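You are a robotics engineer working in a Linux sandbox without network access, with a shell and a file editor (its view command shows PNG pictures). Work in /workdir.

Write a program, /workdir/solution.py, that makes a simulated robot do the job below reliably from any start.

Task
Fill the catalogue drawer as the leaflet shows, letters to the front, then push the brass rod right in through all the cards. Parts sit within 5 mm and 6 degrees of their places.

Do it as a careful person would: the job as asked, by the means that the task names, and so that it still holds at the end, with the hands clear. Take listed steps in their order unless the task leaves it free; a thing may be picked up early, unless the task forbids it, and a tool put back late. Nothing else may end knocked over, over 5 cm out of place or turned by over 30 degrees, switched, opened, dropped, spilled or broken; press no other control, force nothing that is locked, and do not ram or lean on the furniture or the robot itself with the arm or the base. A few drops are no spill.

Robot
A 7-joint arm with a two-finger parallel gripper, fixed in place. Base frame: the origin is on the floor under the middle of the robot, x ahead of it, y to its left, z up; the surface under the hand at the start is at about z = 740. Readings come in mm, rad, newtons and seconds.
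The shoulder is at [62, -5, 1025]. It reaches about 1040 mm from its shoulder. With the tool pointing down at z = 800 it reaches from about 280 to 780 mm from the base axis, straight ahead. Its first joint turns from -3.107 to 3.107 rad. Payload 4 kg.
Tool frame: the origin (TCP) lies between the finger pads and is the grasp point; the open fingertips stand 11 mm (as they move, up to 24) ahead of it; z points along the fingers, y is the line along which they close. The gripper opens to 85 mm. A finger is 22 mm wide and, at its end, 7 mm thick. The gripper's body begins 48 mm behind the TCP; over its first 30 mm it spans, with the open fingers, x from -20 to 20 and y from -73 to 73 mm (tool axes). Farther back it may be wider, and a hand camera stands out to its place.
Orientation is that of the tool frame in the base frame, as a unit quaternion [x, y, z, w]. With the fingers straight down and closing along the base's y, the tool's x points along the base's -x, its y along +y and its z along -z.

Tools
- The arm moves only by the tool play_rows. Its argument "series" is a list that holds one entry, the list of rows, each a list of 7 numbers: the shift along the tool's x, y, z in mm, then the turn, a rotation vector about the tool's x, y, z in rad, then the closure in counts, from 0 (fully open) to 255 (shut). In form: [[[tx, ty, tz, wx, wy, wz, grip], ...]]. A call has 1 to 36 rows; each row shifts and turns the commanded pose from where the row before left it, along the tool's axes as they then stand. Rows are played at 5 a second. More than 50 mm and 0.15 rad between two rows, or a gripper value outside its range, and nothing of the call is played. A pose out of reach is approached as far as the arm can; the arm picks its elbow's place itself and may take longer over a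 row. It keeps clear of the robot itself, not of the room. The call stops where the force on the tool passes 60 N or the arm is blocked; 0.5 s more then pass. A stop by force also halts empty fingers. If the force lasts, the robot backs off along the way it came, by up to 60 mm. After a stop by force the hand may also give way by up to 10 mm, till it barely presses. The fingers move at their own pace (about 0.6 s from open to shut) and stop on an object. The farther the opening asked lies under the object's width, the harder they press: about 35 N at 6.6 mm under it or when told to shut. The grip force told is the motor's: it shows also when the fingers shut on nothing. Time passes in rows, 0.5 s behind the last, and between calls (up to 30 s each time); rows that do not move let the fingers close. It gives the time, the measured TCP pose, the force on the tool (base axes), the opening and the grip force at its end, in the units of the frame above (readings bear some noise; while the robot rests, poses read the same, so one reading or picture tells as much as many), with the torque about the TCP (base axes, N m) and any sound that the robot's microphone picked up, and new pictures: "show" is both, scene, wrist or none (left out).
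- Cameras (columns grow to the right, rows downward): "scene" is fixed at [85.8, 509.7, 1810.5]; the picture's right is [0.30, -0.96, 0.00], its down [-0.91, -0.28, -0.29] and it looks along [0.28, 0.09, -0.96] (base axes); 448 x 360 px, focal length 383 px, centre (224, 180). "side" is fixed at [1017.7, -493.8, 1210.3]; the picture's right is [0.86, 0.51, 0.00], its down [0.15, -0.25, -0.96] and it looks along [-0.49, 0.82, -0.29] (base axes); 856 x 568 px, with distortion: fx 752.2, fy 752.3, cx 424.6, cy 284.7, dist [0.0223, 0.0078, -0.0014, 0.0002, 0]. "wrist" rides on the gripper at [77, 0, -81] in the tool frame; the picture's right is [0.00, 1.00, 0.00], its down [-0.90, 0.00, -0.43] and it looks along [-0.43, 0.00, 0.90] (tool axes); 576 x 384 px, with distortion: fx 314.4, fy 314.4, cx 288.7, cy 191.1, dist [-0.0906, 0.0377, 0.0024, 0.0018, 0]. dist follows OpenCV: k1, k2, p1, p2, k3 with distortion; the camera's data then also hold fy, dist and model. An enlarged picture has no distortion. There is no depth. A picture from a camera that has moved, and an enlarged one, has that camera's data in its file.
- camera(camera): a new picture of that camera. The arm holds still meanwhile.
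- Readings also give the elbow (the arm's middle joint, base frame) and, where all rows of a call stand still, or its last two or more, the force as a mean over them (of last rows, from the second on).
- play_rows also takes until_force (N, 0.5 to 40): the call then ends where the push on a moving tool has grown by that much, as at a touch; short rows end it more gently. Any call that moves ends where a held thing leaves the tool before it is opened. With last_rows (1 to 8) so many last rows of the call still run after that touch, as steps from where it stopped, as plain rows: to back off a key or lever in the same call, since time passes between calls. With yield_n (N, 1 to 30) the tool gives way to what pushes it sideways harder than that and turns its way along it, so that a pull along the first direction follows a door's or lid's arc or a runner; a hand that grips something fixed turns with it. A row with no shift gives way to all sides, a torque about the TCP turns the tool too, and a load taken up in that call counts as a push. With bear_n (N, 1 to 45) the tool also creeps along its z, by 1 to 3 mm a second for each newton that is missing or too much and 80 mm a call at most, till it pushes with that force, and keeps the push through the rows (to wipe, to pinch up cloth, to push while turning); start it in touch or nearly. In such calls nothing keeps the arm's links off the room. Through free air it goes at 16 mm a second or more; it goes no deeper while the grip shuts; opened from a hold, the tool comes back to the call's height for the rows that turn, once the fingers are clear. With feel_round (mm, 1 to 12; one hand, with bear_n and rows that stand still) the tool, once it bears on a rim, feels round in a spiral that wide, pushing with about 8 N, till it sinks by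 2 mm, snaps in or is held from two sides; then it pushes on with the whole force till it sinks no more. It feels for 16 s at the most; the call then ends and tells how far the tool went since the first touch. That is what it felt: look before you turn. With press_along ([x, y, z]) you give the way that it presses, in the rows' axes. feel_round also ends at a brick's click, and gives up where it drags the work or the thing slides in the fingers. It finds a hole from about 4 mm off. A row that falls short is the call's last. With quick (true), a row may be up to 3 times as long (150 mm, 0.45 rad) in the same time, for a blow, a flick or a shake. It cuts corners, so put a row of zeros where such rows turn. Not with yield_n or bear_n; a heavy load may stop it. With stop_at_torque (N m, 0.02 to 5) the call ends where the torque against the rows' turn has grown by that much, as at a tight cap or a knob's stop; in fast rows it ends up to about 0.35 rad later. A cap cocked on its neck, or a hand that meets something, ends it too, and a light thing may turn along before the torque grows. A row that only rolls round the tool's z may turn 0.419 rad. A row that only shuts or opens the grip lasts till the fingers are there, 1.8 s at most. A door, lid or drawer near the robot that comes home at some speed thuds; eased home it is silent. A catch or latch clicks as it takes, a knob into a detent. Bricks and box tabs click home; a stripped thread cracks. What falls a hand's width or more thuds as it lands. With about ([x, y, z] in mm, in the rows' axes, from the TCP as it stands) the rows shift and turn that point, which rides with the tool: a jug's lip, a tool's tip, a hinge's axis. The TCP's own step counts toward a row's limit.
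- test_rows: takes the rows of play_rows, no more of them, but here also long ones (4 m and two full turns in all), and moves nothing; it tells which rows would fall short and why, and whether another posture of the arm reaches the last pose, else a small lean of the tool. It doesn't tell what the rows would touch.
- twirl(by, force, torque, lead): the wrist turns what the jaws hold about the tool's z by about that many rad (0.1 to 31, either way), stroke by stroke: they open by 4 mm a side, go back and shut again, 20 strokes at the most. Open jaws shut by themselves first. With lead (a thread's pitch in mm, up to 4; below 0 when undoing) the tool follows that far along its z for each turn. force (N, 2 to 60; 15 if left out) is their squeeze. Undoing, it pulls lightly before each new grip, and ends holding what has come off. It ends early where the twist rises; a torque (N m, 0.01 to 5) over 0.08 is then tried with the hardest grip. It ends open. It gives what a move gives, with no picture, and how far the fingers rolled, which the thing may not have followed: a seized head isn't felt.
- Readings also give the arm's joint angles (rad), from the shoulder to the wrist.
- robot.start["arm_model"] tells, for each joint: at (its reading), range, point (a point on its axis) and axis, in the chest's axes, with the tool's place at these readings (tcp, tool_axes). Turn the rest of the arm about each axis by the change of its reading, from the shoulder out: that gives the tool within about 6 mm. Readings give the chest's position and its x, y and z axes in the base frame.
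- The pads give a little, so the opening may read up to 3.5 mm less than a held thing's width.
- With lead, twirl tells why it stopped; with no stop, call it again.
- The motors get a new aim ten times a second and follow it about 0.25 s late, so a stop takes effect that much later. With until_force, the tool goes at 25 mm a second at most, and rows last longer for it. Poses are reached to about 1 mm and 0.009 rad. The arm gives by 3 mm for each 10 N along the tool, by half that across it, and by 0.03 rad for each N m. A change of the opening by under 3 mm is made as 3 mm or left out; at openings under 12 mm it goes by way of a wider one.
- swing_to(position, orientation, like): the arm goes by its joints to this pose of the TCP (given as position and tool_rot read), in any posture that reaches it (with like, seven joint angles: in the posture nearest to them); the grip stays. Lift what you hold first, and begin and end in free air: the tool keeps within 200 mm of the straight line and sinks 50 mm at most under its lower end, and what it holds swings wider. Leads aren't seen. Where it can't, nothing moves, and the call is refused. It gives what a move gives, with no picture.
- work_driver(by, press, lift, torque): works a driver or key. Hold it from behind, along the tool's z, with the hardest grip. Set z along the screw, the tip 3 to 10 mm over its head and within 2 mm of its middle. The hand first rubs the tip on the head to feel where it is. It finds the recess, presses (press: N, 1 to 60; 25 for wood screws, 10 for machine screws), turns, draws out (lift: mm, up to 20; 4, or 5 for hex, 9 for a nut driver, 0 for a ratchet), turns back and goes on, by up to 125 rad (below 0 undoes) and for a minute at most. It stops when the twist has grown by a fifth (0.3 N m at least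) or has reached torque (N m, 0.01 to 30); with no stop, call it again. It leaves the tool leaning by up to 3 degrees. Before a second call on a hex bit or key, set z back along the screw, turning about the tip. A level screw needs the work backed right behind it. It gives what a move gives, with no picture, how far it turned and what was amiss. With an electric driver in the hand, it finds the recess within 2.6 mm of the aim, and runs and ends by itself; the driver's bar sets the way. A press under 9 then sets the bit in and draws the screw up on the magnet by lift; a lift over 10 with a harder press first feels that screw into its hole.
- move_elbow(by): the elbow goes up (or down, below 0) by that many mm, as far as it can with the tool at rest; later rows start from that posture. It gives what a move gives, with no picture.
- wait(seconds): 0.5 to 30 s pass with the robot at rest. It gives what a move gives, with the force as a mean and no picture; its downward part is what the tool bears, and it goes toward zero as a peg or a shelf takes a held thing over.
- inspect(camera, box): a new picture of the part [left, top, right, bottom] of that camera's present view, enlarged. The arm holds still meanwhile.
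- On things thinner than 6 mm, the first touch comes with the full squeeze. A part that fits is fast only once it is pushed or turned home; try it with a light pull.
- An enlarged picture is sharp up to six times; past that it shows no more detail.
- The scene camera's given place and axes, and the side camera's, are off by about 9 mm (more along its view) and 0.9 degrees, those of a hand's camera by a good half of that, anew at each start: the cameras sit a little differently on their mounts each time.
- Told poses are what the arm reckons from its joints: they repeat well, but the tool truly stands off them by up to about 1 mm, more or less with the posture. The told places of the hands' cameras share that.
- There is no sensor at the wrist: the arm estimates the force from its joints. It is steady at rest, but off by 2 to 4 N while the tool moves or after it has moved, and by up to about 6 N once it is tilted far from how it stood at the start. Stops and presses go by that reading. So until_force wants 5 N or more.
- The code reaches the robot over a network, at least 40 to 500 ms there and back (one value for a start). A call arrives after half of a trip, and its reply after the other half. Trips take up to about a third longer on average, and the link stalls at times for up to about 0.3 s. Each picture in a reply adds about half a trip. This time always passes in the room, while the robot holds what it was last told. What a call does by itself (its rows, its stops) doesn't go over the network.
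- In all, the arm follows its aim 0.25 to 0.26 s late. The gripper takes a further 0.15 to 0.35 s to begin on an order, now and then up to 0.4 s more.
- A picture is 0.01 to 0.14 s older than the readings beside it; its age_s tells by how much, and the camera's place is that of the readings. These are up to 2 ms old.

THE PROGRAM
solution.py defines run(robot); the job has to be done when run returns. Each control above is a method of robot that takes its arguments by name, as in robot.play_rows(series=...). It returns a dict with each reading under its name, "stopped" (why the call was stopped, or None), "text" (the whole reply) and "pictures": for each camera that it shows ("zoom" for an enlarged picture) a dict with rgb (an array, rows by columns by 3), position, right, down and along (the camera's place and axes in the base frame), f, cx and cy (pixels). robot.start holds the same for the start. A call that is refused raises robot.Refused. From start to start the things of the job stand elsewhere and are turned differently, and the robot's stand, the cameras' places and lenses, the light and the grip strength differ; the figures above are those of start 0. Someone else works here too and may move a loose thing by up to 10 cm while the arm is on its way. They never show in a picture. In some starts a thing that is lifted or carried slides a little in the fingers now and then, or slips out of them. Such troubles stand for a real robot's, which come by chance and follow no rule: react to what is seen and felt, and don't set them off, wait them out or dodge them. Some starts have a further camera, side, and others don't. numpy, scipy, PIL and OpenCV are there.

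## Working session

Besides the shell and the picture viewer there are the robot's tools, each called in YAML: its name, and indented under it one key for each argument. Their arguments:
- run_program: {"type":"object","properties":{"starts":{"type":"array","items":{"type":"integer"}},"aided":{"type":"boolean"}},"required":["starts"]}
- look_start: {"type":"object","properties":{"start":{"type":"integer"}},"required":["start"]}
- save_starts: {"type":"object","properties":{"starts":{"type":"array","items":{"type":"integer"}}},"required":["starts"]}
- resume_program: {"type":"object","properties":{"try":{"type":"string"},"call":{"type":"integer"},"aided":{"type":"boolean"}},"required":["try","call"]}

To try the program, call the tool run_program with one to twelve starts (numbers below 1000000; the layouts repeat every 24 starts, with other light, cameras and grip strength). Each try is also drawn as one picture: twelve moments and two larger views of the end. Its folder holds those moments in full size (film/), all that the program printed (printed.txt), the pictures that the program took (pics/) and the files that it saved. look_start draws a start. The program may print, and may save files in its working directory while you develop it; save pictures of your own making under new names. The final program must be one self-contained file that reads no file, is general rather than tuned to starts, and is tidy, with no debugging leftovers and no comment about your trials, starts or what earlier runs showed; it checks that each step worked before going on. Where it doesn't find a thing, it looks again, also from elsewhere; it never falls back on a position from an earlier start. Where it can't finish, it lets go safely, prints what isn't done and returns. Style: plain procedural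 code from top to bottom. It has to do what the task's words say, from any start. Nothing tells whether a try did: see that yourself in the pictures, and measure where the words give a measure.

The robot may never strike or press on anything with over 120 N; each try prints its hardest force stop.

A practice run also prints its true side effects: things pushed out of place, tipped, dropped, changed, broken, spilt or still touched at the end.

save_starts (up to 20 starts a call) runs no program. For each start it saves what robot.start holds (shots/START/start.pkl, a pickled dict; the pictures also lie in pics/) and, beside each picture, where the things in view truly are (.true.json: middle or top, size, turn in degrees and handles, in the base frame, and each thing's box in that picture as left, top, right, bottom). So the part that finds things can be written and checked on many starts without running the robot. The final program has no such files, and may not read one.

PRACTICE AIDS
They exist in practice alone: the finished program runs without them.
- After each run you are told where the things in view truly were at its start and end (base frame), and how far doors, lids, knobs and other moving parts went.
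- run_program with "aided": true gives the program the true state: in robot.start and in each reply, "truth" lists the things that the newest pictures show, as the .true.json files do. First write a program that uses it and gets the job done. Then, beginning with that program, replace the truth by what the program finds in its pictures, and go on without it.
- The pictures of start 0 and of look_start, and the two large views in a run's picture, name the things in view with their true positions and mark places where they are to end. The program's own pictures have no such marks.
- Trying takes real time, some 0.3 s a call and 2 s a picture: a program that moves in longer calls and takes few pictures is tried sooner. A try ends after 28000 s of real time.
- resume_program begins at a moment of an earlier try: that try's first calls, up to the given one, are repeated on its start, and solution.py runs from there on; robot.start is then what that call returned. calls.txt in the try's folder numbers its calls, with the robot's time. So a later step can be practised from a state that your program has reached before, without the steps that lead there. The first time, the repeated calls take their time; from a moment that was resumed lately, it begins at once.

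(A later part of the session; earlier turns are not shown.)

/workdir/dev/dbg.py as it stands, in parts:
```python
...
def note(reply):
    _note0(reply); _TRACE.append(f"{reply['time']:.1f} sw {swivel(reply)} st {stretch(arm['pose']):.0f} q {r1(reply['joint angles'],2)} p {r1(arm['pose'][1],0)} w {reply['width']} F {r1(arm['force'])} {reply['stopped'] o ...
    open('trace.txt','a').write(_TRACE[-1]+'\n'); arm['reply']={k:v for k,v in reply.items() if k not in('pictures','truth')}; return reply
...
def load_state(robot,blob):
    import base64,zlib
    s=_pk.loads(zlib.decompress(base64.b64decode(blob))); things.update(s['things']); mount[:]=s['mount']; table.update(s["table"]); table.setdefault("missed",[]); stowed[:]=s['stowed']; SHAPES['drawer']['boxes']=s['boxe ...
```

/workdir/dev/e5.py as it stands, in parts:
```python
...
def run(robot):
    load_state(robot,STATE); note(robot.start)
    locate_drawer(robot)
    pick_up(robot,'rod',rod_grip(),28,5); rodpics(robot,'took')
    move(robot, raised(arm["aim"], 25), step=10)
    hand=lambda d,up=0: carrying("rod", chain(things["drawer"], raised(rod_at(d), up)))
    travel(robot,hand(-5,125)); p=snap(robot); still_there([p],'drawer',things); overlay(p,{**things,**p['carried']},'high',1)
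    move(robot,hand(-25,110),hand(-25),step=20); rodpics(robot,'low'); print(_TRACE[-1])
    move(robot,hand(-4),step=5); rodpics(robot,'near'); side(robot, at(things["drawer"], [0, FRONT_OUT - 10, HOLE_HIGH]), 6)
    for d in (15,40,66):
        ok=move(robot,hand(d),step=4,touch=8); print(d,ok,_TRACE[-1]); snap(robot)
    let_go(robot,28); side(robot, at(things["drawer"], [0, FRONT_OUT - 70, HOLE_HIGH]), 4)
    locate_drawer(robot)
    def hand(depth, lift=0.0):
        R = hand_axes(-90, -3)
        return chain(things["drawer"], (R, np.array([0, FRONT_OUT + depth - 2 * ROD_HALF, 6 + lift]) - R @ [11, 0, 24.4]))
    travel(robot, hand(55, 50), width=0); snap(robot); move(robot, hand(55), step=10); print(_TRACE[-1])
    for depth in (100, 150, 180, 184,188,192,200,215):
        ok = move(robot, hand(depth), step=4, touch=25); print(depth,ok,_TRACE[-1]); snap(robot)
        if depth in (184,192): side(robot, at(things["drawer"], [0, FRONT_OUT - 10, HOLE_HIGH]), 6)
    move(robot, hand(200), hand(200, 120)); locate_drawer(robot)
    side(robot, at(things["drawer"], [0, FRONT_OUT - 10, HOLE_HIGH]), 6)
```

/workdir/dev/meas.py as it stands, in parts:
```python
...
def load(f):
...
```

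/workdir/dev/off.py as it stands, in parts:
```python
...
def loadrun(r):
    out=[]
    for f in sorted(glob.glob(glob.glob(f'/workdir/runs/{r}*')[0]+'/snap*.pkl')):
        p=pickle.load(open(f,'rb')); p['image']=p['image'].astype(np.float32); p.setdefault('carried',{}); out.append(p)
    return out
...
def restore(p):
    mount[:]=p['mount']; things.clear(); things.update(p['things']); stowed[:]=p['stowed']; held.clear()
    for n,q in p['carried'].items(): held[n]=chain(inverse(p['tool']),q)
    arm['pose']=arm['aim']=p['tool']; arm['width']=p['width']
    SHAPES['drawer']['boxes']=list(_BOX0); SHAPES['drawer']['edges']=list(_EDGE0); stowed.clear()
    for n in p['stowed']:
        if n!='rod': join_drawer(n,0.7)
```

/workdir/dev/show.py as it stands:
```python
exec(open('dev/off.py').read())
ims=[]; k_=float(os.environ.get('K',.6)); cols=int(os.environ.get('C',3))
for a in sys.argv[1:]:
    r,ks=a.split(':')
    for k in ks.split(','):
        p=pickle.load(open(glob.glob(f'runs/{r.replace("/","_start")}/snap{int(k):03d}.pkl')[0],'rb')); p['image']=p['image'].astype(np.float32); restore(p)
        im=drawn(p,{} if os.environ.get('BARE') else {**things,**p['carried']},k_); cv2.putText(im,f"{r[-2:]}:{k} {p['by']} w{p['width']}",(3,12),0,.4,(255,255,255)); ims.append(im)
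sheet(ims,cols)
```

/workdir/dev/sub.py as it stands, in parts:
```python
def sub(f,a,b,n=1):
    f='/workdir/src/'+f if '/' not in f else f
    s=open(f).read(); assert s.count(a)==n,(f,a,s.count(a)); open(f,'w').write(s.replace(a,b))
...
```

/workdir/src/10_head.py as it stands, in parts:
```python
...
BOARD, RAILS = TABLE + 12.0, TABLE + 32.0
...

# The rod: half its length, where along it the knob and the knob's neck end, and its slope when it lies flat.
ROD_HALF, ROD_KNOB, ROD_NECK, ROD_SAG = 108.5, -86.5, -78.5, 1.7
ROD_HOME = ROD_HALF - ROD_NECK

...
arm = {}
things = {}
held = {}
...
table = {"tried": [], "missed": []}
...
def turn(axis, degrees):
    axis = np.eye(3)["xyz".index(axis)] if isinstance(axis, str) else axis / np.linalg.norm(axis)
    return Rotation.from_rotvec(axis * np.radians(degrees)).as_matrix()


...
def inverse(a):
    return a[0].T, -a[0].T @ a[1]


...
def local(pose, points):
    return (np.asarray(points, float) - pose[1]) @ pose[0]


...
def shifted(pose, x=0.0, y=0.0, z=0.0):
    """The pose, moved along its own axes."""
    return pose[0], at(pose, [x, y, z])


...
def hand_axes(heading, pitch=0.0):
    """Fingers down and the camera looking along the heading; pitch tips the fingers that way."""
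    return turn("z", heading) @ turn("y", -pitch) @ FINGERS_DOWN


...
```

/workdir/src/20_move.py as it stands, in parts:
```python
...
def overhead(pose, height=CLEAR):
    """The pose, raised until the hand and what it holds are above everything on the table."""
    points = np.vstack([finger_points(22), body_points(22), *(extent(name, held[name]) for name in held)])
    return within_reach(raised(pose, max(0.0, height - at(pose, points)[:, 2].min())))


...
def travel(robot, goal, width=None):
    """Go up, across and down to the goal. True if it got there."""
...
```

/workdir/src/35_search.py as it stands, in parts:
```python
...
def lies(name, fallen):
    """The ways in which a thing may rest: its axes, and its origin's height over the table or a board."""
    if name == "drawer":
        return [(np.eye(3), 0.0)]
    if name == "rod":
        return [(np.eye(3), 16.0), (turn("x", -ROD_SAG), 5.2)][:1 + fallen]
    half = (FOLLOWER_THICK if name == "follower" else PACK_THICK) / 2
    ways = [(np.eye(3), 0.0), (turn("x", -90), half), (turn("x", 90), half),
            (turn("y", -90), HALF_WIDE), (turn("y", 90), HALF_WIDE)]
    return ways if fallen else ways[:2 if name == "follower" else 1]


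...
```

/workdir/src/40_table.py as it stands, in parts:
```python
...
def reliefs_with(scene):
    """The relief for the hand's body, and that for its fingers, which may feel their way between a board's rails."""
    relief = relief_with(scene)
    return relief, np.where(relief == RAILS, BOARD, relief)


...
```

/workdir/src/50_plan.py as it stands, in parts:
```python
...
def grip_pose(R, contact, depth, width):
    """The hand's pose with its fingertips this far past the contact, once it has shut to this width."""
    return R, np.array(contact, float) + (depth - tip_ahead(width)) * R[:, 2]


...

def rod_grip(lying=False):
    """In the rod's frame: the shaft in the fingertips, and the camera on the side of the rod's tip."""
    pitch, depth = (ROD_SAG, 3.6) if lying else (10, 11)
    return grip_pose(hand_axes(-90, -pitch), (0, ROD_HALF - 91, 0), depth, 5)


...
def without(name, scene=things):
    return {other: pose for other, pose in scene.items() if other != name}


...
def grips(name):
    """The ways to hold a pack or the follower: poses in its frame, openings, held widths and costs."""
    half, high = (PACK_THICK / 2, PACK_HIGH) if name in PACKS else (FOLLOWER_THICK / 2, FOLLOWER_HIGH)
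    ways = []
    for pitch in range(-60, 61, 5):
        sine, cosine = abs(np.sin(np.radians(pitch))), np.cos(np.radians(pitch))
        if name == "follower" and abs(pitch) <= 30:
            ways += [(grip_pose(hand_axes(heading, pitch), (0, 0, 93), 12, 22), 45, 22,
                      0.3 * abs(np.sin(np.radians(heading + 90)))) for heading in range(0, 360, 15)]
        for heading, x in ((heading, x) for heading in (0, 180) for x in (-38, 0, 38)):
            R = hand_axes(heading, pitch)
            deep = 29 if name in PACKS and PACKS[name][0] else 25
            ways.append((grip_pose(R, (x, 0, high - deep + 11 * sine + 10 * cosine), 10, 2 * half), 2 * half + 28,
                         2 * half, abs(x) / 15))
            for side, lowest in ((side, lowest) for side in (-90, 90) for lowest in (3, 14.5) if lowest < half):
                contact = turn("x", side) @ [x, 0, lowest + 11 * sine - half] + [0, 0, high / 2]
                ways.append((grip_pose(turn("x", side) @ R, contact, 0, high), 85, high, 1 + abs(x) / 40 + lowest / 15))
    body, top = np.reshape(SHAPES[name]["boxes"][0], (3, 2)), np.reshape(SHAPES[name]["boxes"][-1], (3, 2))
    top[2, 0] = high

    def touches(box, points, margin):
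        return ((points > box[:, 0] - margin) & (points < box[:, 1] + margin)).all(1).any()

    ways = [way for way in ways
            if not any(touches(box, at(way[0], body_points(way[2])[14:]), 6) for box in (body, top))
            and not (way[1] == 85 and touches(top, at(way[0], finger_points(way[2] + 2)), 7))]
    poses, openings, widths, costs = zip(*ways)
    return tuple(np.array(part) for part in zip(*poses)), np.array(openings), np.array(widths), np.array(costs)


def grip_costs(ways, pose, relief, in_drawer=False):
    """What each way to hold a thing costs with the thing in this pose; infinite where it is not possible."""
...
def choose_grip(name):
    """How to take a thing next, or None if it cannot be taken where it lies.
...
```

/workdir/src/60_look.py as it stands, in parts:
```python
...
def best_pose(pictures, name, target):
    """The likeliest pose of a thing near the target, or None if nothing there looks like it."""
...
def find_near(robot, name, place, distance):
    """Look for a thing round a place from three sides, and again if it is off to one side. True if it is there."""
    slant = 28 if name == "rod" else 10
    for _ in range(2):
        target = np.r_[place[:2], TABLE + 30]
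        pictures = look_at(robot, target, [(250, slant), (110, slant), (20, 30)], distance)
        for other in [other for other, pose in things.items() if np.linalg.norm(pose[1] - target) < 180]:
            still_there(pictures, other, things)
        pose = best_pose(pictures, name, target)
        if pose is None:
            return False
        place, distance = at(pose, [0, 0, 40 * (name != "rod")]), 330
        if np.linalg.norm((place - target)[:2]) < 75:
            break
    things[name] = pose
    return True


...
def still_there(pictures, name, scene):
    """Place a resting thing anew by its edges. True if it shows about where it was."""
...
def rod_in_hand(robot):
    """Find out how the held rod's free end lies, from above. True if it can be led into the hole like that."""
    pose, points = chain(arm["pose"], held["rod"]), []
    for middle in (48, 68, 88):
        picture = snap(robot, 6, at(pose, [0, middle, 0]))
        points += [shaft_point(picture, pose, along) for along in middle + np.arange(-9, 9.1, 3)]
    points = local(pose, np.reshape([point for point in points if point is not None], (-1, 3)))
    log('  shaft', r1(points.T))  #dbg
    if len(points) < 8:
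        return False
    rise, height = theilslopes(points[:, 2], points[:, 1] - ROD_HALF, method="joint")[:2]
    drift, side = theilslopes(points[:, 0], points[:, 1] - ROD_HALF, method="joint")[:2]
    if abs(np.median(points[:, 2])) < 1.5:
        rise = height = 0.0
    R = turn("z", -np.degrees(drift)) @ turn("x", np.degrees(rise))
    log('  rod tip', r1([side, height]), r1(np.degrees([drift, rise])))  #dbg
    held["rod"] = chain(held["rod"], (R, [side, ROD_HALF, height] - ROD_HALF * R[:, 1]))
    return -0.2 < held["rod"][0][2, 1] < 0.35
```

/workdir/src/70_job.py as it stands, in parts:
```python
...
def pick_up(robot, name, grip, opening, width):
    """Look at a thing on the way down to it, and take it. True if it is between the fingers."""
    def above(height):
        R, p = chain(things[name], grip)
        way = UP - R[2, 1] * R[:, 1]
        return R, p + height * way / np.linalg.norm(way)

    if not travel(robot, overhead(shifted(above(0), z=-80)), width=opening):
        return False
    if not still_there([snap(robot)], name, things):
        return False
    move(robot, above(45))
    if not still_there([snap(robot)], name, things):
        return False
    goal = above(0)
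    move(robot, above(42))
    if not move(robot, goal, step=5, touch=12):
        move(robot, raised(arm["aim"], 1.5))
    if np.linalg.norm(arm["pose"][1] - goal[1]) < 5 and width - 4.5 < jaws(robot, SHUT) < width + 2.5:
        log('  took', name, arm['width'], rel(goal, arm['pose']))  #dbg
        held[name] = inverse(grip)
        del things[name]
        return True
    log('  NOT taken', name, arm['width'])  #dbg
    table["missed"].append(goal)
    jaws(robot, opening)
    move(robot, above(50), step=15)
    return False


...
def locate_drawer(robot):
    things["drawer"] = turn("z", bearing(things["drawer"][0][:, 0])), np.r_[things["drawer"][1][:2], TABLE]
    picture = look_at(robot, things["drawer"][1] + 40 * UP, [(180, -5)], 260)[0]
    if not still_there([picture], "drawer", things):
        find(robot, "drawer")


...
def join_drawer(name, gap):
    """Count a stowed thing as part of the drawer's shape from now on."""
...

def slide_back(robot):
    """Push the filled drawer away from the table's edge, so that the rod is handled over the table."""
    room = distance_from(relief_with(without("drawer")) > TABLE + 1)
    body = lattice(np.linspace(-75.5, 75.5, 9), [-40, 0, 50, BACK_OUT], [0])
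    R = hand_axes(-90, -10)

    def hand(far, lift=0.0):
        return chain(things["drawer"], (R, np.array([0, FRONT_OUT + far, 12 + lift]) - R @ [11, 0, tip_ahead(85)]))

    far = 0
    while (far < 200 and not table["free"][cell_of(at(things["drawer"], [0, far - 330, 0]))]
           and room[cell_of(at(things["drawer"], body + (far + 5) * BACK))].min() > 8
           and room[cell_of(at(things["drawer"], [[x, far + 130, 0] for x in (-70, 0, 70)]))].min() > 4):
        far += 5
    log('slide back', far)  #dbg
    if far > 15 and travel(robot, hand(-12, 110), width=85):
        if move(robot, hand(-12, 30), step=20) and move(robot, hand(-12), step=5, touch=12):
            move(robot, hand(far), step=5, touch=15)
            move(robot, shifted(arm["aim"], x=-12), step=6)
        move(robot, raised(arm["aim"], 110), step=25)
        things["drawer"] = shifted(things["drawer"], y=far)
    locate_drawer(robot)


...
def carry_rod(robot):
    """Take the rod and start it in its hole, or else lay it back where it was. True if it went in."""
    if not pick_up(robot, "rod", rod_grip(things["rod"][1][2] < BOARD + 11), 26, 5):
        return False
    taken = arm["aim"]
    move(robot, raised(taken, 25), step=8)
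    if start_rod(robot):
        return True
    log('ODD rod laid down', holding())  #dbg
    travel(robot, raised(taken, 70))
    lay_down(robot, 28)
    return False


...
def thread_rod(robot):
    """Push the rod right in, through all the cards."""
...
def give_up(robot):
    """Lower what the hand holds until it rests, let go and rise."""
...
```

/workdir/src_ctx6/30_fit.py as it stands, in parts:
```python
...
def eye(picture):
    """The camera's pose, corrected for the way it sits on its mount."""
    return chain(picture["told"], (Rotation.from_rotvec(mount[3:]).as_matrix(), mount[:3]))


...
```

View /workdir/pics/a.png

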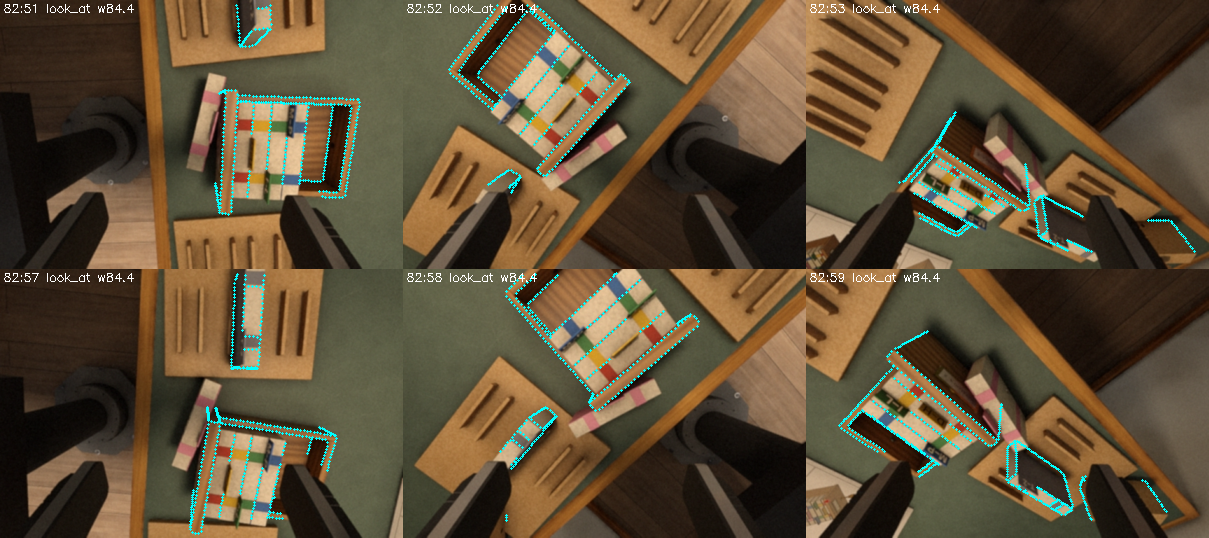

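```bash
cd /workdir; cp -r src src_ctx7; cat dev/sub.py; cat dev/t30.py; cat > /tmp/e.py <<'E'
from dev.sub import *
sub('src/50_plan.py','''def rod_grip(lying=False):
    """In the rod's frame: the shaft in the fingertips, and the camera on the side of the rod's tip."""
    pitch, depth = (ROD_SAG, 3.6) if lying else (10, 11)
    return grip_pose(hand_axes(-90, -pitch), (0, ROD_HALF - 91, 0), depth, 5)
''','''def rod_grip():
    """In the rod's frame: the shaft in the fingertips, and the camera on the side of the rod's tip.

    Off its rests the rod is pinched shallowly. Each miss moves the grip along the shaft, to get clear of the rails.
    """
    misses = len(table["missed"])
    on_rests = abs(things["rod"][1][2] - BOARD - ROD_RESTS) < 3 and misses < 2
    pitch, depth = (10, 11) if on_rests else (ROD_SAG, 3.6)
    return grip_pose(hand_axes(-90, -pitch), (0, ROD_HALF - 84 - 7 * ((misses + 1) % 7), 0), depth, 5)
''')
sub('src/10_head.py','''# The rod: half its length, where along it the knob and the knob's neck end, and its slope when it lies flat.
ROD_HALF, ROD_KNOB, ROD_NECK, ROD_SAG = 108.5, -86.5, -78.5, 1.7
''','''# The rod: half its length, where along it the knob and the knob's neck end, its slope when it lies flat,
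# and its height over the board when it lies on its rests.
ROD_HALF, ROD_KNOB, ROD_NECK, ROD_SAG, ROD_RESTS = 108.5, -86.5, -78.5, 1.7, 16.0
''')
sub('src/35_search.py','[(np.eye(3), 16.0), (turn','[(np.eye(3), ROD_RESTS), (turn')
sub('src/70_job.py','rod_grip(things["rod"][1][2] < BOARD + 11)','rod_grip()')
sub('src/70_job.py','''    slide_back(robot)
    for _ in range(6):
''','''    table["missed"].clear()
    slide_back(robot)
    for _ in range(10):
''')
sub('src/60_look.py','''    for middle in (48, 68, 88):
''','''    for middle in local(pose, arm["pose"][1])[1] + np.array([33, 53, 73]):
''')
sub('src/60_look.py','''            still_there(pictures, other, things)
        pose = best_pose''','''            if not still_there(pictures, other, things) and other == "drawer":
                before = things.pop("drawer")
                things["drawer"] = best_pose(pictures, "drawer", before[1]) or before
        pose = best_pose''')
sub('src/70_job.py','''    if not travel(robot, overhead(shifted(above(0), z=-80)), width=opening):
        return False
''','''    table["missed"].append(above(0))
    if not travel(robot, overhead(shifted(above(0), z=-80)), width=opening):
        return False
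''')
sub('src/70_job.py','''        held[name] = inverse(grip)
        del things[name]
''','''        held[name] = inverse(grip)
        del things[name], table["missed"][-1]
''')
sub('src/70_job.py','''    table["missed"].append(goal)
''','')
E
PYTHONPATH=. python /tmp/e.py; python - <<'E'
exec(open('/workdir/dev/off.py').read())
things['rod']=(np.eye(3),np.array([0,0,768.]))
print(rod_grip())
E
```

```text
def sub(f,a,b,n=1):
    f='/workdir/src/'+f if '/' not in f else f
    s=open(f).read(); assert s.count(a)==n,(f,a,s.count(a)); open(f,'w').write(s.replace(a,b))
def between(f,a,b,new):
    f='/workdir/src/'+f if '/' not in f else f
    s=open(f).read(); i=s.index(a); j=s.index(b,i+1) if b else len(s); open(f,'w').write(s[:i]+new+s[j:])
exec(open('dev/off.py').read())
import time
P=loadrun('030_start77'); S=pickle.load(open('runs/028_start77/state_blue.pkl','rb')); table.update(S['table'])
for k in (16,19,31):
    restore(P[k-1]); pose=best_pose(P[k-3:k],'blue',np.array([220,600,770.])); things['blue']=pose
    t=time.time(); print(choose_grip('blue') is not None,time.time()-t)
    ways=grips('blue'); h=grip_costs(ways,pose,reliefs_with(without('blue'))); print(np.isfinite(h).sum())
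(array([[-2.18671248e-16,  1.00000000e+00, -3.85576410e-17],
       [ 9.84807753e-01,  2.22044605e-16,  1.73648178e-01],
       [ 1.73648178e-01,  0.00000000e+00, -9.84807753e-01]]), array([5.14919769e-16, 1.51810075e+01, 1.31516599e+01]))
```

```bash
cd /workdir; cat > dev/t31.py <<'E'
exec(open('dev/off.py').read())
import time
P=loadrun('033_start82'); S=pickle.load(open('runs/033_start82/state_pink.pkl','rb')); table.update(S['table']); table.update(tried=[],missed=[])
for n in ('red','yellow','green','blue'): join_drawer(n,0.5)
for k in (53,56,59):
    restore(P[k-1]); pose=best_pose(P[k-3:k],'pink',np.array([500,180,770.])); things['pink']=pose
    t=time.time(); print(k,local(things['drawer'],pose[1]),choose_grip('pink') is not None,time.time()-t)
    ways=grips('pink'); h=grip_costs(ways,pose,reliefs_with(without('pink'))); print(np.isfinite(h).sum())
E
python dev/t31.py; sed -i 's/for x in (-38, 0, 38)):/for x in (-52, -34, 0, 34, 52)):/' src/50_plan.py; python dev/t31.py
```

```text
[0]   near pink 0.68 ([493.0, 162.0, 740.0], 75.0)
[0]   near best pink 0.68 ([493.0, 163.0, 740.0], [0.01, 0.0, 1.0])
53 [-3.43326649e+01 -1.16349882e+02 -1.26637558e-02] False 3.400609254837036
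0
[0]   near pink 0.68 ([501.0, 185.0, 740.0], 74.0)
[0]   near best pink 0.68 ([501.0, 185.0, 740.0], [0.0, -0.0, 1.0])
56 [-5.68982224e+01 -1.10282231e+02 -3.47468840e-05] False 3.2603721618652344
0
[0]   near pink 0.61 ([503.0, 188.0, 740.0], 74.0)
[0]   near best pink 0.61 ([503.0, 189.0, 740.0], [0.01, -0.01, 1.0])
59 [ -60.63805962 -108.11941977    0.36809383] False 3.4240808486938477
0
[0]   near pink 0.68 ([493.0, 162.0, 740.0], 75.0)
[0]   near best pink 0.68 ([493.0, 163.0, 740.0], [0.01, 0.0, 1.0])
53 [-3.43326649e+01 -1.16349882e+02 -1.26637558e-02] False 3.787436008453369
0
[0]   near pink 0.68 ([501.0, 185.0, 740.0], 74.0)
[0]   near best pink 0.68 ([501.0, 185.0, 740.0], [0.0, -0.0, 1.0])
[0]   grip pink cost 1.7 1.7 1.7 open 50.0 lean 0.0 rest None
56 [-5.68982224e+01 -1.10282231e+02 -3.47468840e-05] True 0.24596476554870605
13
[0]   near pink 0.61 ([503.0, 188.0, 740.0], 74.0)
[0]   near best pink 0.61 ([503.0, 189.0, 740.0], [0.01, -0.01, 1.0])
[0]   grip pink cost 1.8 1.7 1.7 open 50.0 lean 0.8 rest None
59 [ -60.63805962 -108.11941977    0.36809383] True 0.2712879180908203
14
```

```bash
cd /workdir; cat > /tmp/e.py <<'E'
from dev.sub import *
sub('50_plan.py','for x in (-52, -34, 0, 34, 52)):','for x in (-52, -38, 0, 38, 52)):')
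sub('50_plan.py','2 * half, abs(x) / 15))','2 * half, 2.5 * (x / 38) ** 4))')
sub('50_plan.py','''            for side, lowest in ((side, lowest) for side in (-90, 90) for lowest in (3, 14.5) if lowest < half):
                contact = turn("x", side) @ [x, 0, lowest + 11 * sine - half] + [0, 0, high / 2]
                ways.append((grip_pose(turn("x", side) @ R, contact, 0, high), 85, high, 1 + abs(x) / 40 + lowest / 15))
''','''            for side, low in ((side, low) for side in (-90, 90) for low in (3, 14.5) if low < half and abs(x) < 50):
                contact = turn("x", side) @ [x, 0, low + 11 * sine - half] + [0, 0, high / 2]
                ways.append((grip_pose(turn("x", side) @ R, contact, 0, high), 85, high, 1 + abs(x) / 40 + low / 15))
''')
E
PYTHONPATH=. python /tmp/e.py; python dev/t31.py | grep -v near; grep -n "SABOTAGE rod" runs/033_start8[34]/log.txt; tail -3 runs/033_start83/calls.txt; grep -n "STATE" runs/033_start8[2346]/log.txt | cut -c1-90; sed -n 1,60p dev/dbg.py | grep -n "state" 
```

```text
53 [-3.43326649e+01 -1.16349882e+02 -1.26637558e-02] False 4.07863187789917
0
[0]   grip pink cost 4.4 4.4 4.4 open 50.0 lean 0.0 rest None
56 [-5.68982224e+01 -1.10282231e+02 -3.47468840e-05] True 4.1463916301727295
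13
[0]   grip pink cost 4.4 4.4 4.4 open 50.0 lean 0.8 rest None
59 [ -60.63805962 -108.11941977    0.36809383] True 3.535442590713501
14
runs/033_start83/log.txt:205:[102] ODD SABOTAGE rod [558.0, 348.0, 910.0] width 0.0 from drawer [240.0, -80.0, 170.0]
runs/033_start84/log.txt:185:[96] ODD SABOTAGE rod [451.0, 352.0, 916.0] width 0.0 from drawer [131.0, -100.0, 176.0]
630 1642.1 s play_rows
631 1643.6 s play_rows
632 1644.7 s play_rows
runs/033_start82/log.txt:17:[11] STATE red time 110.6
runs/033_start82/log.txt:32:[17] STATE yellow time 165.8
runs/033_start82/log.txt:47:[23] STATE green time 218.5
runs/033_start82/log.txt:72:[34] STATE blue time 327.9
runs/033_start82/log.txt:87:[40] STATE pink time 381.4
runs/033_start83/log.txt:16:[11] STATE red time 123.3
runs/033_start83/log.txt:31:[17] STATE yellow time 188.7
runs/033_start83/log.txt:46:[23] STATE green time 250.6
runs/033_start83/log.txt:61:[29] STATE blue time 316.8
runs/033_start83/log.txt:118:[55] STATE pink time 762.6
runs/033_start83/log.txt:133:[61] STATE grey time 827.0
runs/033_start83/log.txt:158:[72] STATE follower time 958.1
runs/033_start83/log.txt:196:[91] STATE rod time 1236.6
runs/033_start84/log.txt:16:[11] STATE red time 122.8
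runs/033_start84/log.txt:31:[17] STATE yellow time 175.7
runs/033_start84/log.txt:56:[28] STATE green time 290.0
runs/033_start84/log.txt:71:[34] STATE blue time 342.6
runs/033_start84/log.txt:86:[40] STATE pink time 392.8
runs/033_start84/log.txt:101:[46] STATE grey time 444.6
runs/033_start84/log.txt:128:[58] STATE follower time 578.4
runs/033_start84/log.txt:176:[85] STATE rod time 969.5
runs/033_start86/log.txt:16:[11] STATE red time 143.6
46:def save_state(tag):
47:    _pk.dump(dict(things=things,mount=mount,table=table,stowed=stowed,boxes=SHAPES['drawer']['boxes'],edges=SHAPES['drawer']['edges'],arm=arm,held=held),open(f'state_{tag}.pkl','wb')); log('STATE',tag,'time',arm['reply']['time'])
48:def load_state(robot,blob):
```

```bash
cd /workdir; grep -n "SABOTAGE rod" -B1 -A3 runs/033_start83/log.txt | cut -c1-60; grep -n -i "rod\|sabot" runs/033_start83/trace.txt | head; head -3 runs/033_start83/trace.txt; awk '$2>1280 && $2<1400' runs/033_start83/calls.txt | tr '\n' ';' | cut -c1-1800; echo; awk '$2>1010 && $2<1110' runs/033_start84/calls.txt | tr '\n' ';' | cut -c1-1500
```

```text
204-[102]   took rod 4.7 ([-0.3, 0.1, 0.1], [0.0, 0.1, -0.2]
205:[102] ODD SABOTAGE rod [558.0, 348.0, 910.0] width 0.0 f
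206-[102]    move short sabotage ([79.3, 240.1, 26.1], [1.4,
207-[102] ODD rod laid down False
208-[105]   near rod 0.11 ([586.0, 336.0, 768.0], -33.0)
114:340.8 sw 5 st 696 q [1.1, 0.97, -0.04, 0.65, -0.21, 1.44, 1.23] p [295.0, 650.0, 952.0] w 0.0 F [0.7, 1.1, -1.4] sabotage 
260:850.5 sw 3 st 694 q [1.26, 0.94, -0.01, 0.67, 0.01, 1.54, 1.08] p [257.0, 623.0, 950.0] w 0.0 F [1.6, 1.6, -4.2] sabotage 
308:995.1 sw 14 st 652 q [1.68, 0.91, -0.27, 0.96, 0.83, 1.36, -1.76] p [89.0, 664.0, 941.0] w 0.0 F [2.0, 0.6, -3.4] sabotage 
413:1361.3 sw 1 st 586 q [0.59, 0.7, 0.01, 1.31, -0.07, 0.97, 0.34] p [558.0, 348.0, 910.0] w 0.0 F [1.0, 0.4, -1.9] sabotage 
0.0 sw 2 st 553 q [0.87, 0.25, -0.03, 1.45, 0.01, 1.44, 2.24] p [318.0, 324.0, 1083.0] w 85.3 F [0.0, 0.0, 0.0]  
2.5 sw 4 st 529 q [1.07, 0.12, -0.35, 1.54, 0.04, 1.49, 2.75] p [126.0, 347.0, 1108.0] w 85.3 F [0.5, -0.4, -1.7]  
6.1 sw 1 st 529 q [0.61, 0.11, -0.0, 1.55, -0.0, 1.5, 2.8] p [350.0, 205.0, 1107.0] w 85.3 F [-0.2, 1.0, -2.1]  
488 1288.7 s swing_to;489 1290.0 s play_rows;490 1290.4 s inspect;491 1293.1 s play_rows;492 1293.5 s inspect;493 1296.2 s play_rows;494 1296.6 s inspect;495 1303.4 s play_rows;496 1309.0 s swing_to;497 1310.2 s play_rows;498 1310.6 s inspect;499 1311.9 s play_rows;500 1319.5 s swing_to;501 1320.6 s play_rows;502 1321.1 s inspect;503 1322.5 s play_rows;504 1328.2 s swing_to;505 1329.3 s play_rows;506 1329.8 s inspect;507 1334.0 s play_rows;508 1344.4 s swing_to;509 1345.7 s play_rows;510 1346.1 s inspect;511 1347.9 s play_rows;512 1348.3 s inspect;513 1349.6 s play_rows;514 1352.4 s play_rows;515 1354.4 s play_rows;516 1356.1 s play_rows;517 1359.0 s play_rows;518 1361.3 s play_rows;519 1363.0 s play_rows;520 1364.6 s play_rows;521 1367.5 s play_rows;522 1368.0 s inspect;523 1369.3 s play_rows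;524 1376.7 s swing_to;525 1377.8 s play_rows;526 1378.2 s inspect;527 1379.5 s play_rows;528 1385.3 s swing_to;529 1386.7 s play_rows;530 1387.2 s inspect;531 1397.1 s play_rows;

444 1011.1 s swing_to;445 1011.9 s play_rows;446 1012.0 s inspect;447 1014.0 s play_rows;448 1014.1 s inspect;449 1016.1 s play_rows;450 1016.2 s inspect;451 1022.8 s play_rows;452 1027.6 s swing_to;453 1028.4 s play_rows;454 1028.4 s inspect;455 1029.3 s play_rows;456 1036.5 s swing_to;457 1037.3 s play_rows;458 1037.4 s inspect;459 1038.2 s play_rows;460 1043.6 s swing_to;461 1044.4 s play_rows;462 1044.5 s inspect;463 1047.9 s play_rows;464 1058.2 s swing_to;465 1059.1 s play_rows;466 1059.2 s inspect;467 1060.6 s play_rows;468 1060.7 s inspect;469 1061.6 s play_rows;470 1064.0 s play_rows;471 1065.5 s play_rows;472 1066.9 s play_rows;473 1069.9 s play_rows;474 1071.7 s play_rows;475 1073.1 s play_rows;476 1074.2 s play_rows;477 1075.6 s play_rows;478 1079.3 s swing_to;479 1080.0 s play_rows;480 1080.1 s inspect;481 1081.0 s play_rows;482 1087.9 s swing_to;483 1088.7 s play_rows;484 1088.7 s inspect;485 1089.6 s play_rows;486 1095.0 s swing_to;487 1095.8 s play_rows;488 1095.8 s inspect;489 1105.2 s play_rows;
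```

```bash
cd /workdir; grep "slide back" runs/033_start8[34]/log.txt; cat > dev/r2.py <<'E'
def run(robot):
    load_state(robot,STATE); note(robot.start); arm['grip']=0.0
    try:
        locate_drawer(robot); thread_rod(robot); print('done')
    except Trouble as t: give_up(robot); print('Stopped',t)
E
./mkr 033_start83 rod dev/r2.py
```

```text
runs/033_start83/log.txt:[91] slide back 145
runs/033_start84/log.txt:[85] slide back 85
```

resume_program:
  try: "033_start83"
  call: 520

```text
start 83: the program ran to its end; ended at 1622 s after 102 calls; force stops 0; side effects: none; picture: runs/034_start83/film.png
truly, at the start (base frame, mm): catalogue drawer middle [486.0, 577.0, 789.0], turned -49.0 degrees; red card pack middle [523.0, 325.0, 797.0], turned -36.0 degrees; yellow card pack middle [176.0, 591.0, 797.0], turned -46.0 degrees; green card pack middle [567.0, 386.0, 797.0], turned -36.0 degrees; blue card pack middle [284.0, 696.0, 797.0], turned -46.0 degrees; pink card pack middle [479.0, 264.0, 797.0], turned -36.0 degrees; grey card pack middle [230.0, 643.0, 797.0], turned -46.0 degrees; follower block middle [45.0, 791.0, 755.0], turned 26.0 degrees; brass rod middle [649.0, 284.0, 768.0], turned -36.0 degrees; card and rod board middle [556.0, 302.0, 756.0], turned -36.0 degrees
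truly, at the end (base frame, mm): catalogue drawer middle [459.0, 578.0, 789.0], turned -48.0 degrees; red card pack middle [406.0, 532.0, 793.0], turned -48.0 degrees; yellow card pack middle [422.0, 547.0, 793.0], turned -48.0 degrees; green card pack middle [440.0, 562.0, 793.0], turned -48.0 degrees; blue card pack middle [457.0, 576.0, 793.0], turned -48.0 degrees; pink card pack middle [472.0, 592.0, 793.0], turned -48.0 degrees; grey card pack middle [488.0, 607.0, 793.0], turned -48.0 degrees; follower block middle [28.0, 643.0, 761.0], turned -11.0 degrees; brass rod middle [448.0, 569.0, 758.0], turned -48.0 degrees; card board middle [202.0, 672.0, 755.0], turned -46.0 degrees; card and rod board middle [556.0, 302.0, 756.0], turned -36.0 degrees; catalogue leaflet middle [684.0, 689.0, 873.0], turned -46.0 degrees
done
```

```bash
cd /workdir; sed -n 158,197p runs/033_start83/log.txt | cut -c1-200; cat runs/034_start83/log.txt | grep -v "there\|near" | cut -c1-120 | head -30
```

```text
[72] STATE follower time 958.1
[72]   grip follower cost 7.9 22.8 inf open 85.0 lean 35.0 rest ([412.0, 686.0, 802.0], [0.3, -1.0, 0.0])
[72]   swing not possible False it found no way there; nothing moved [58.0, 44.0, -0.0, 61.0, 1.0, 72.0, -16.0] [111.0, 66.0, 0.0, 25.0, 35.0, 87.0, -87.0]
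[73]   there follower [0.69, 0.69] (0.78, 91, 0.8) ([1.1, 0.0, 0.8], [-0.0, 0.1, -0.0])
[74]   there follower [0.86, 0.86] (0.99, 77, 0.3) ([-0.6, 0.0, -0.3], [-0.0, 0.0, 0.0])
[74]   took follower 69.9 ([-0.4, 0.3, -0.1], [0.1, 0.0, -0.1])
[74]   swing not possible False it found no way there; nothing moved [104.0, 66.0, -16.0, 26.0, 50.0, 87.0, -87.0] [80.0, 46.0, 0.0, 66.0, 61.0, 58.0, 85.0]
[74] ODD SABOTAGE follower [89.0, 664.0, 941.0] width 0.0 from drawer [-311.0, -73.0, 201.0]
[74]    move short sabotage ([-195.0, -180.9, -136.5], [13.2, -1.0, -19.4]) [2.0, 0.6, -3.4] [1.68, 0.91, -0.27, 0.96, 0.83, 1.36, -1.76]
[74] ODD dropped follower [89.1, 664.5, 941.3] 995.1
[77]   near follower 0.84 ([80.0, 657.0, 767.0], -8.0)
[77]   near best follower 0.84 ([80.0, 657.0, 767.0], [-0.0, -1.0, -0.0])
[80]   near follower 0.86 ([80.0, 657.0, 767.0], -8.0)
[80]   near best follower 0.86 ([80.0, 657.0, 767.0], [-0.0, -1.0, -0.0])
[80]   grip follower cost 3.0 22.9 inf open 85.0 lean 35.0 rest ([481.0, 646.0, 802.0], [-1.0, 0.0, 0.0])
[81]   there follower [0.79, 0.79] (0.88, 101, 0.4) ([0.3, 0.0, -0.1], [-0.0, -0.0, 0.0])
[82]   there follower [0.83, 0.83] (0.96, 74, 0.5) ([0.4, 0.0, 0.2], [-0.0, -0.1, -0.0])
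[82]   took follower 69.9 ([-0.8, -0.1, -0.3], [0.2, -0.1, -0.1])
[82]   swing not possible False it found no way there; nothing moved [69.0, 66.0, -3.0, 23.0, -31.0, 97.0, 100.0] [45.0, 39.0, 0.0, 79.0, -68.0, 39.0, -87.0]
[83]   in hand follower 0.83 ([-0.1, -0.1, 0.7], [-0.1, 0.3, 0.0])
[83]   set down follower [446.7, 638.6, 850.6] 1138.5
[83]   grip follower cost 2.3 7.2 inf open 58.0 lean 45.0 rest ([465.0, 621.0, 740.0], [0.0, 0.0, 1.0])
[84]   there follower [0.89, 0.89] (0.99, 104, 0.1) ([-0.0, 0.1, -0.4], [-0.0, -0.0, 0.0])
[85]   there follower [0.71, 0.71] (0.92, 41, 12.0) ([-0.0, 0.1, 0.3], [-0.3, -0.0, -0.0])
[85]   took follower 29.9 ([-0.2, 0.1, -0.0], [0.1, 0.2, 0.4])
[86]   in hand follower 0.7 ([-1.3, -0.1, -2.5], [-0.1, -1.1, -0.0])
[86]   set down follower [471.4, 610.7, 811.8] 1190.3
[86]   grip follower cost 0.3 0.2 0.2 open 45.0 lean 10.0 rest None
[87]   there follower [0.74, 0.74] (0.83, 96, 0.5) ([1.4, -0.5, -0.0], [-0.0, 0.0, 0.0])
[88]   there follower [0.8, 0.8] (0.9, 99, 0.5) ([0.1, -0.1, -0.0], [-0.0, -0.0, -0.1])
[88]   took follower 21.6 ([-0.2, -0.4, -0.0], [-0.1, 0.0, 0.2])
[89]   there drawer [0.82, 0.82] (0.91, 108, 12.0) ([0.0, 0.2, -0.0], [-0.0, 0.0, -0.1])
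[89]   in hand follower 0.69 ([-0.8, -0.3, -0.2], [-0.0, 0.1, -0.0])
[90]   in hand follower 0.72 ([-0.8, 0.2, 0.0], [0.0, 0.0, 0.2])
[90]   lowered follower True ([-0.7, 66.9, 30.7], [-0.1, 0.1, 0.1]) [0.2, 1.7, -4.8]
[91]   there drawer [0.7, 0.7] (0.77, 115, 12.0) ([0.5, -0.0, 0.0], [-0.0, 0.0, 0.1])
[91]   there follower [0.67, 0.68] (0.81, 63, 0.4) ([0.4, 1.0, -0.0], [0.0, 0.0, 0.7])
[91]   stands follower True ([0.4, 1.3, -0.0], [0.0, 0.0, 0.7])
[91] STATE rod time 1236.6
[91] slide back 145
[7] slide back 0
[13]   wide rod False [(0.43, [611.0, 315.0, 768.0]), (0.14, [598.0, 318.0, 768.0]), (0.12, [561.0, 319.0, 768.0])]
[18]   took rod 4.7 ([0.5, 0.5, -0.1], [-0.0, 0.3, -0.0])
[22]   shaft [[-1.1, -1.1, -1.1, -1.1, -1.1, -1.1, -1.1, -1.1, -1.1, -1.1, -1.0, -1.0, -1.0, -1.0, -1.0, -1.0, -0.9, -0.
[22]   rod tip [-0.9, 0.0] [0.2, 0.0]
[22]   rod entry 0 0.1
[22]   rod at 30 1.9
[22]   rod at 48 -0.2
[22]   rod at 66 -0.9
[23]   rod depth 64.5 [0.4128002]
[23]   rod pushed 90.0 1.8
[23]   rod pushed 115.5 -0.2
[23]   rod pushed 141.0 1.1
[23]   rod pushed 166.5 0.3
[23]   rod pushed 192.0 3.8
[24]   rod depth 189.0 [0.41895222]
```

```bash
cd /workdir; BARE=1 K=.7 C=3 python dev/show.py 033/83:91 034/83:1,14
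```

```text
(no output)
```

View /workdir/pics/a.png

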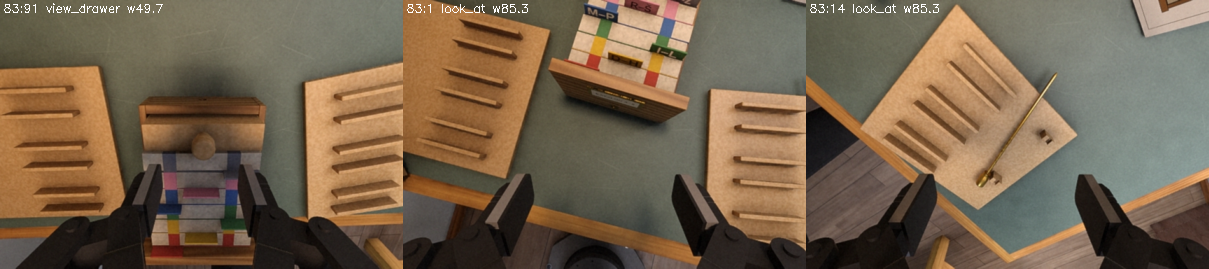

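```bash
cd /workdir; ./mkr 033_start84 rod dev/r2.py
```

```text
(no output)
```

resume_program:
  try: "033_start84"
  call: 476

```text
start 84: the program ran to its end; ended at 1320 s after 116 calls; force stops 0; side effects: none; picture: runs/035_start84/film.png
truly, at the start (base frame, mm): catalogue drawer middle [390.0, 487.0, 789.0], turned 166.0 degrees; red card pack middle [515.0, 296.0, 797.0], turned -38.0 degrees; yellow card pack middle [152.0, 545.0, 797.0], turned -45.0 degrees; green card pack middle [561.0, 355.0, 797.0], turned -38.0 degrees; blue card pack middle [258.0, 651.0, 797.0], turned -45.0 degrees; pink card pack middle [468.0, 237.0, 797.0], turned -38.0 degrees; grey card pack middle [205.0, 598.0, 797.0], turned -45.0 degrees; follower block middle [96.0, 714.0, 802.0], turned 30.0 degrees; brass rod middle [638.0, 250.0, 768.0], turned -38.0 degrees; card and rod board middle [546.0, 271.0, 756.0], turned -38.0 degrees
truly, at the end (base frame, mm): catalogue drawer middle [442.0, 515.0, 789.0], turned -50.0 degrees; red card pack middle [388.0, 471.0, 793.0], turned -50.0 degrees; yellow card pack middle [405.0, 485.0, 793.0], turned -50.0 degrees; green card pack middle [423.0, 500.0, 793.0], turned -50.0 degrees; blue card pack middle [440.0, 513.0, 793.0], turned -50.0 degrees; pink card pack middle [457.0, 528.0, 793.0], turned -50.0 degrees; grey card pack middle [474.0, 542.0, 793.0], turned -50.0 degrees; follower block middle [494.0, 558.0, 798.0], turned -50.0 degrees; brass rod middle [431.0, 506.0, 758.0], turned -50.0 degrees; card board middle [177.0, 626.0, 755.0], turned -45.0 degrees; card and rod board middle [547.0, 271.0, 756.0], turned -38.0 degrees; catalogue leaflet middle [594.0, 708.0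, 873.0], turned -33.0 degrees
done
```

```bash
cd /workdir; cat runs/035_start84/log.txt | grep -v "there\|near rod\|shaft" | cut -c1-130 | head -40
```

```text
[4]   near drawer 0.37 ([461.0, 529.0, 740.0], -50.0)
[4]   near best drawer 0.37 ([461.0, 529.0, 740.0], [-0.0, -0.0, 1.0])
[9]   wide drawer False [(0.82, [444.0, 515.0, 740.0]), (0.45, [440.0, 511.0, 740.0]), (0.42, [422.0, 498.0, 740.0])]
[12]   near drawer 0.86 ([444.0, 515.0, 740.0], -50.0)
[12]   near best drawer 0.86 ([444.0, 515.0, 740.0], [-0.0, 0.0, 1.0])
[12] slide back 0
[18]   wide rod False [(0.48, [493.0, 325.0, 768.0]), (-0.05, [482.0, 333.0, 768.0]), (-0.1, [783.0, 600.0, 768.0])]
[21]   near best rod 0.58 ([492.0, 323.0, 775.0], [0.0, -0.03, 1.0])
[23]   took rod 4.9 ([-0.0, 0.3, 0.3], [0.1, 0.1, -0.1])
[27]   rod tip [0.5, 2.2] [-0.2, 0.8]
[27]   rod entry 0 2.4
[27]   rod at 30 0.3
[27]   rod at 48 0.3
[27]   rod at 66 -1.2
[28]   rod depth 67.0 [0.46968262]
[28]   rod pushed 92.0 0.8
[28]   rod pushed 117.0 1.1
[28]   rod pushed 142.0 0.9
[28]   rod pushed 167.0 1.6
[28]   rod pushed 192.0 6.0
[29]   rod depth 188.5 [0.48449369]
```

```bash
cd /workdir; cat mk; ./mk; awk 'length>120{print FILENAME": "FNR": "length": "$0}' solution.py; python -m pyflakes solution.py 2>&1 | head; python - <<'E'
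import re,ast
s=open('/workdir/solution.py').read()
t=ast.parse(s)
names=[n.name for n in t.body if isinstance(n,(ast.FunctionDef,ast.ClassDef))]
for n in t.body:
    if isinstance(n,ast.Assign):
        for tg in n.targets:
            names+=[x.id for x in ast.walk(tg) if isinstance(x,ast.Name)]
for n in names:
    c=len(re.findall(r'\b'+n+r'\b',s))
    if c<2: print('unused',n)
print([s[:m.start()].count('\n') for m in re.finditer(r'\n\n\n\n',s)])
print(len(s.splitlines()))
# unused locals
for f in ast.walk(t):
    if isinstance(f,ast.FunctionDef):
        st={x.id for x in ast.walk(f) if isinstance(x,ast.Name) and isinstance(x.ctx,ast.Store)}|{a.arg for a in f.args.args}
        ld={x.id for x in ast.walk(f) if isinstance(x,ast.Name) and isinstance(x.ctx,ast.Load)}
        if st-ld-{'_'}: print(f.name,st-ld-{'_'})
for h in ast.walk(t):
    if isinstance(h,ast.ExceptHandler): print(h.lineno,h.name)
E
grep -n "^def \|^    \"\"\"" solution.py | awk -F: '/def /{if(prev)print prev; prev=$0; next}{prev=""}' | cut -c1-80 | tr '\n' ';'
```

```text
#!/bin/bash
cd /workdir
if [ $# -eq 0 ]; then cat src/*.py | grep -v '#dbg$' > solution.py; else cat src/*.py "$@" > solution.py; fi
python -m py_compile solution.py
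solution.py: 265: 121:             reply = robot.swing_to(position=end[1].tolist(), orientation=Rotation.from_matrix(end[0]).as_quat().tolist(),
solution.py: 331: 121:     patches = [(lattice([tab - 14, tab + 14], [y], [81, 86]), way * BACK, guide, 2) for y, way in ((-11, -1), (-9.8, 1))]
solution.py: 586: 121:             found = field[np.clip(pixels[..., 1], 0, field.shape[0] - 1), np.clip(pixels[..., 0], 0, field.shape[1] - 1)]
solution.py: 1064: 127:     return lattice(np.linspace(-75.5 - margin, 75.5 + margin, 14), np.linspace(FRONT_OUT - margin, BACK_OUT + margin, 17), [0])
solution.py: 1086: 121:     places = np.column_stack([SHOULDER[0] + far * np.cos(np.radians(side)), SHOULDER[1] + far * np.sin(np.radians(side)),
solution.py: 1095: 121:     """The ways to carry the drawer to the goal by a side wall, as (cost, grip, route), with the hand at this heading."""
solution.py: 1394: 129:         if found and found[0][0] > 0.58 and all(name == "follower" or worth < found[0][0] - 0.12 or same_place(pose, found[0][1])
solution.py: 1630: 121:             if move(robot, carrying(name, in_drawer(0, low + 0.5, FLOOR - 0.5)), step=4, touch=10) or height < FLOOR + 4:
python3.13: No module named pyflakes
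unused run
[589]
1888
top_lines {'ways'}
1868 refusal
1885 trouble
267 refusal
67:def turn(axis, degrees):;72:def chain(a, b):;76:def inverse(a):;80:def at(pose, points):;84:def local(pose, points):;88:def raised(pose, by):;97:def bearing(v):;101:def azimuth(p):;105:def radius(p):;109:def nearest_angle(angle, to=0.0):;113:def angle_between(Ra, Rb):;117:def same_place(a, b):;126:def lean_and_heading(R):;207:def holding():;211:def dropped():;297:def box_edges(box):;308:def drawer_shape():;322:def pack_shape(tab, tint):;341:def follower_shape():;392:def prepare(shot, tool, width):;405:def project(picture, points):;422:def visible(picture, points, scene, margin=6):;447:def colours_at(picture, pixels):;594:def tints(colours):;901:def corners(box, pose):;905:def extent(name, pose):;909:def distance_from(mask):;918:def inside_outline(mask):;923:def largest_part(mask):;965:def on_table(place):;984:def finger_points(width):;1054:def without(name, scene=things):;1058:def chain_all(poses, pose):;1549:def in_drawer(x, y, z, tilt=0.0):;1571:def locate_drawer(robot):;
```

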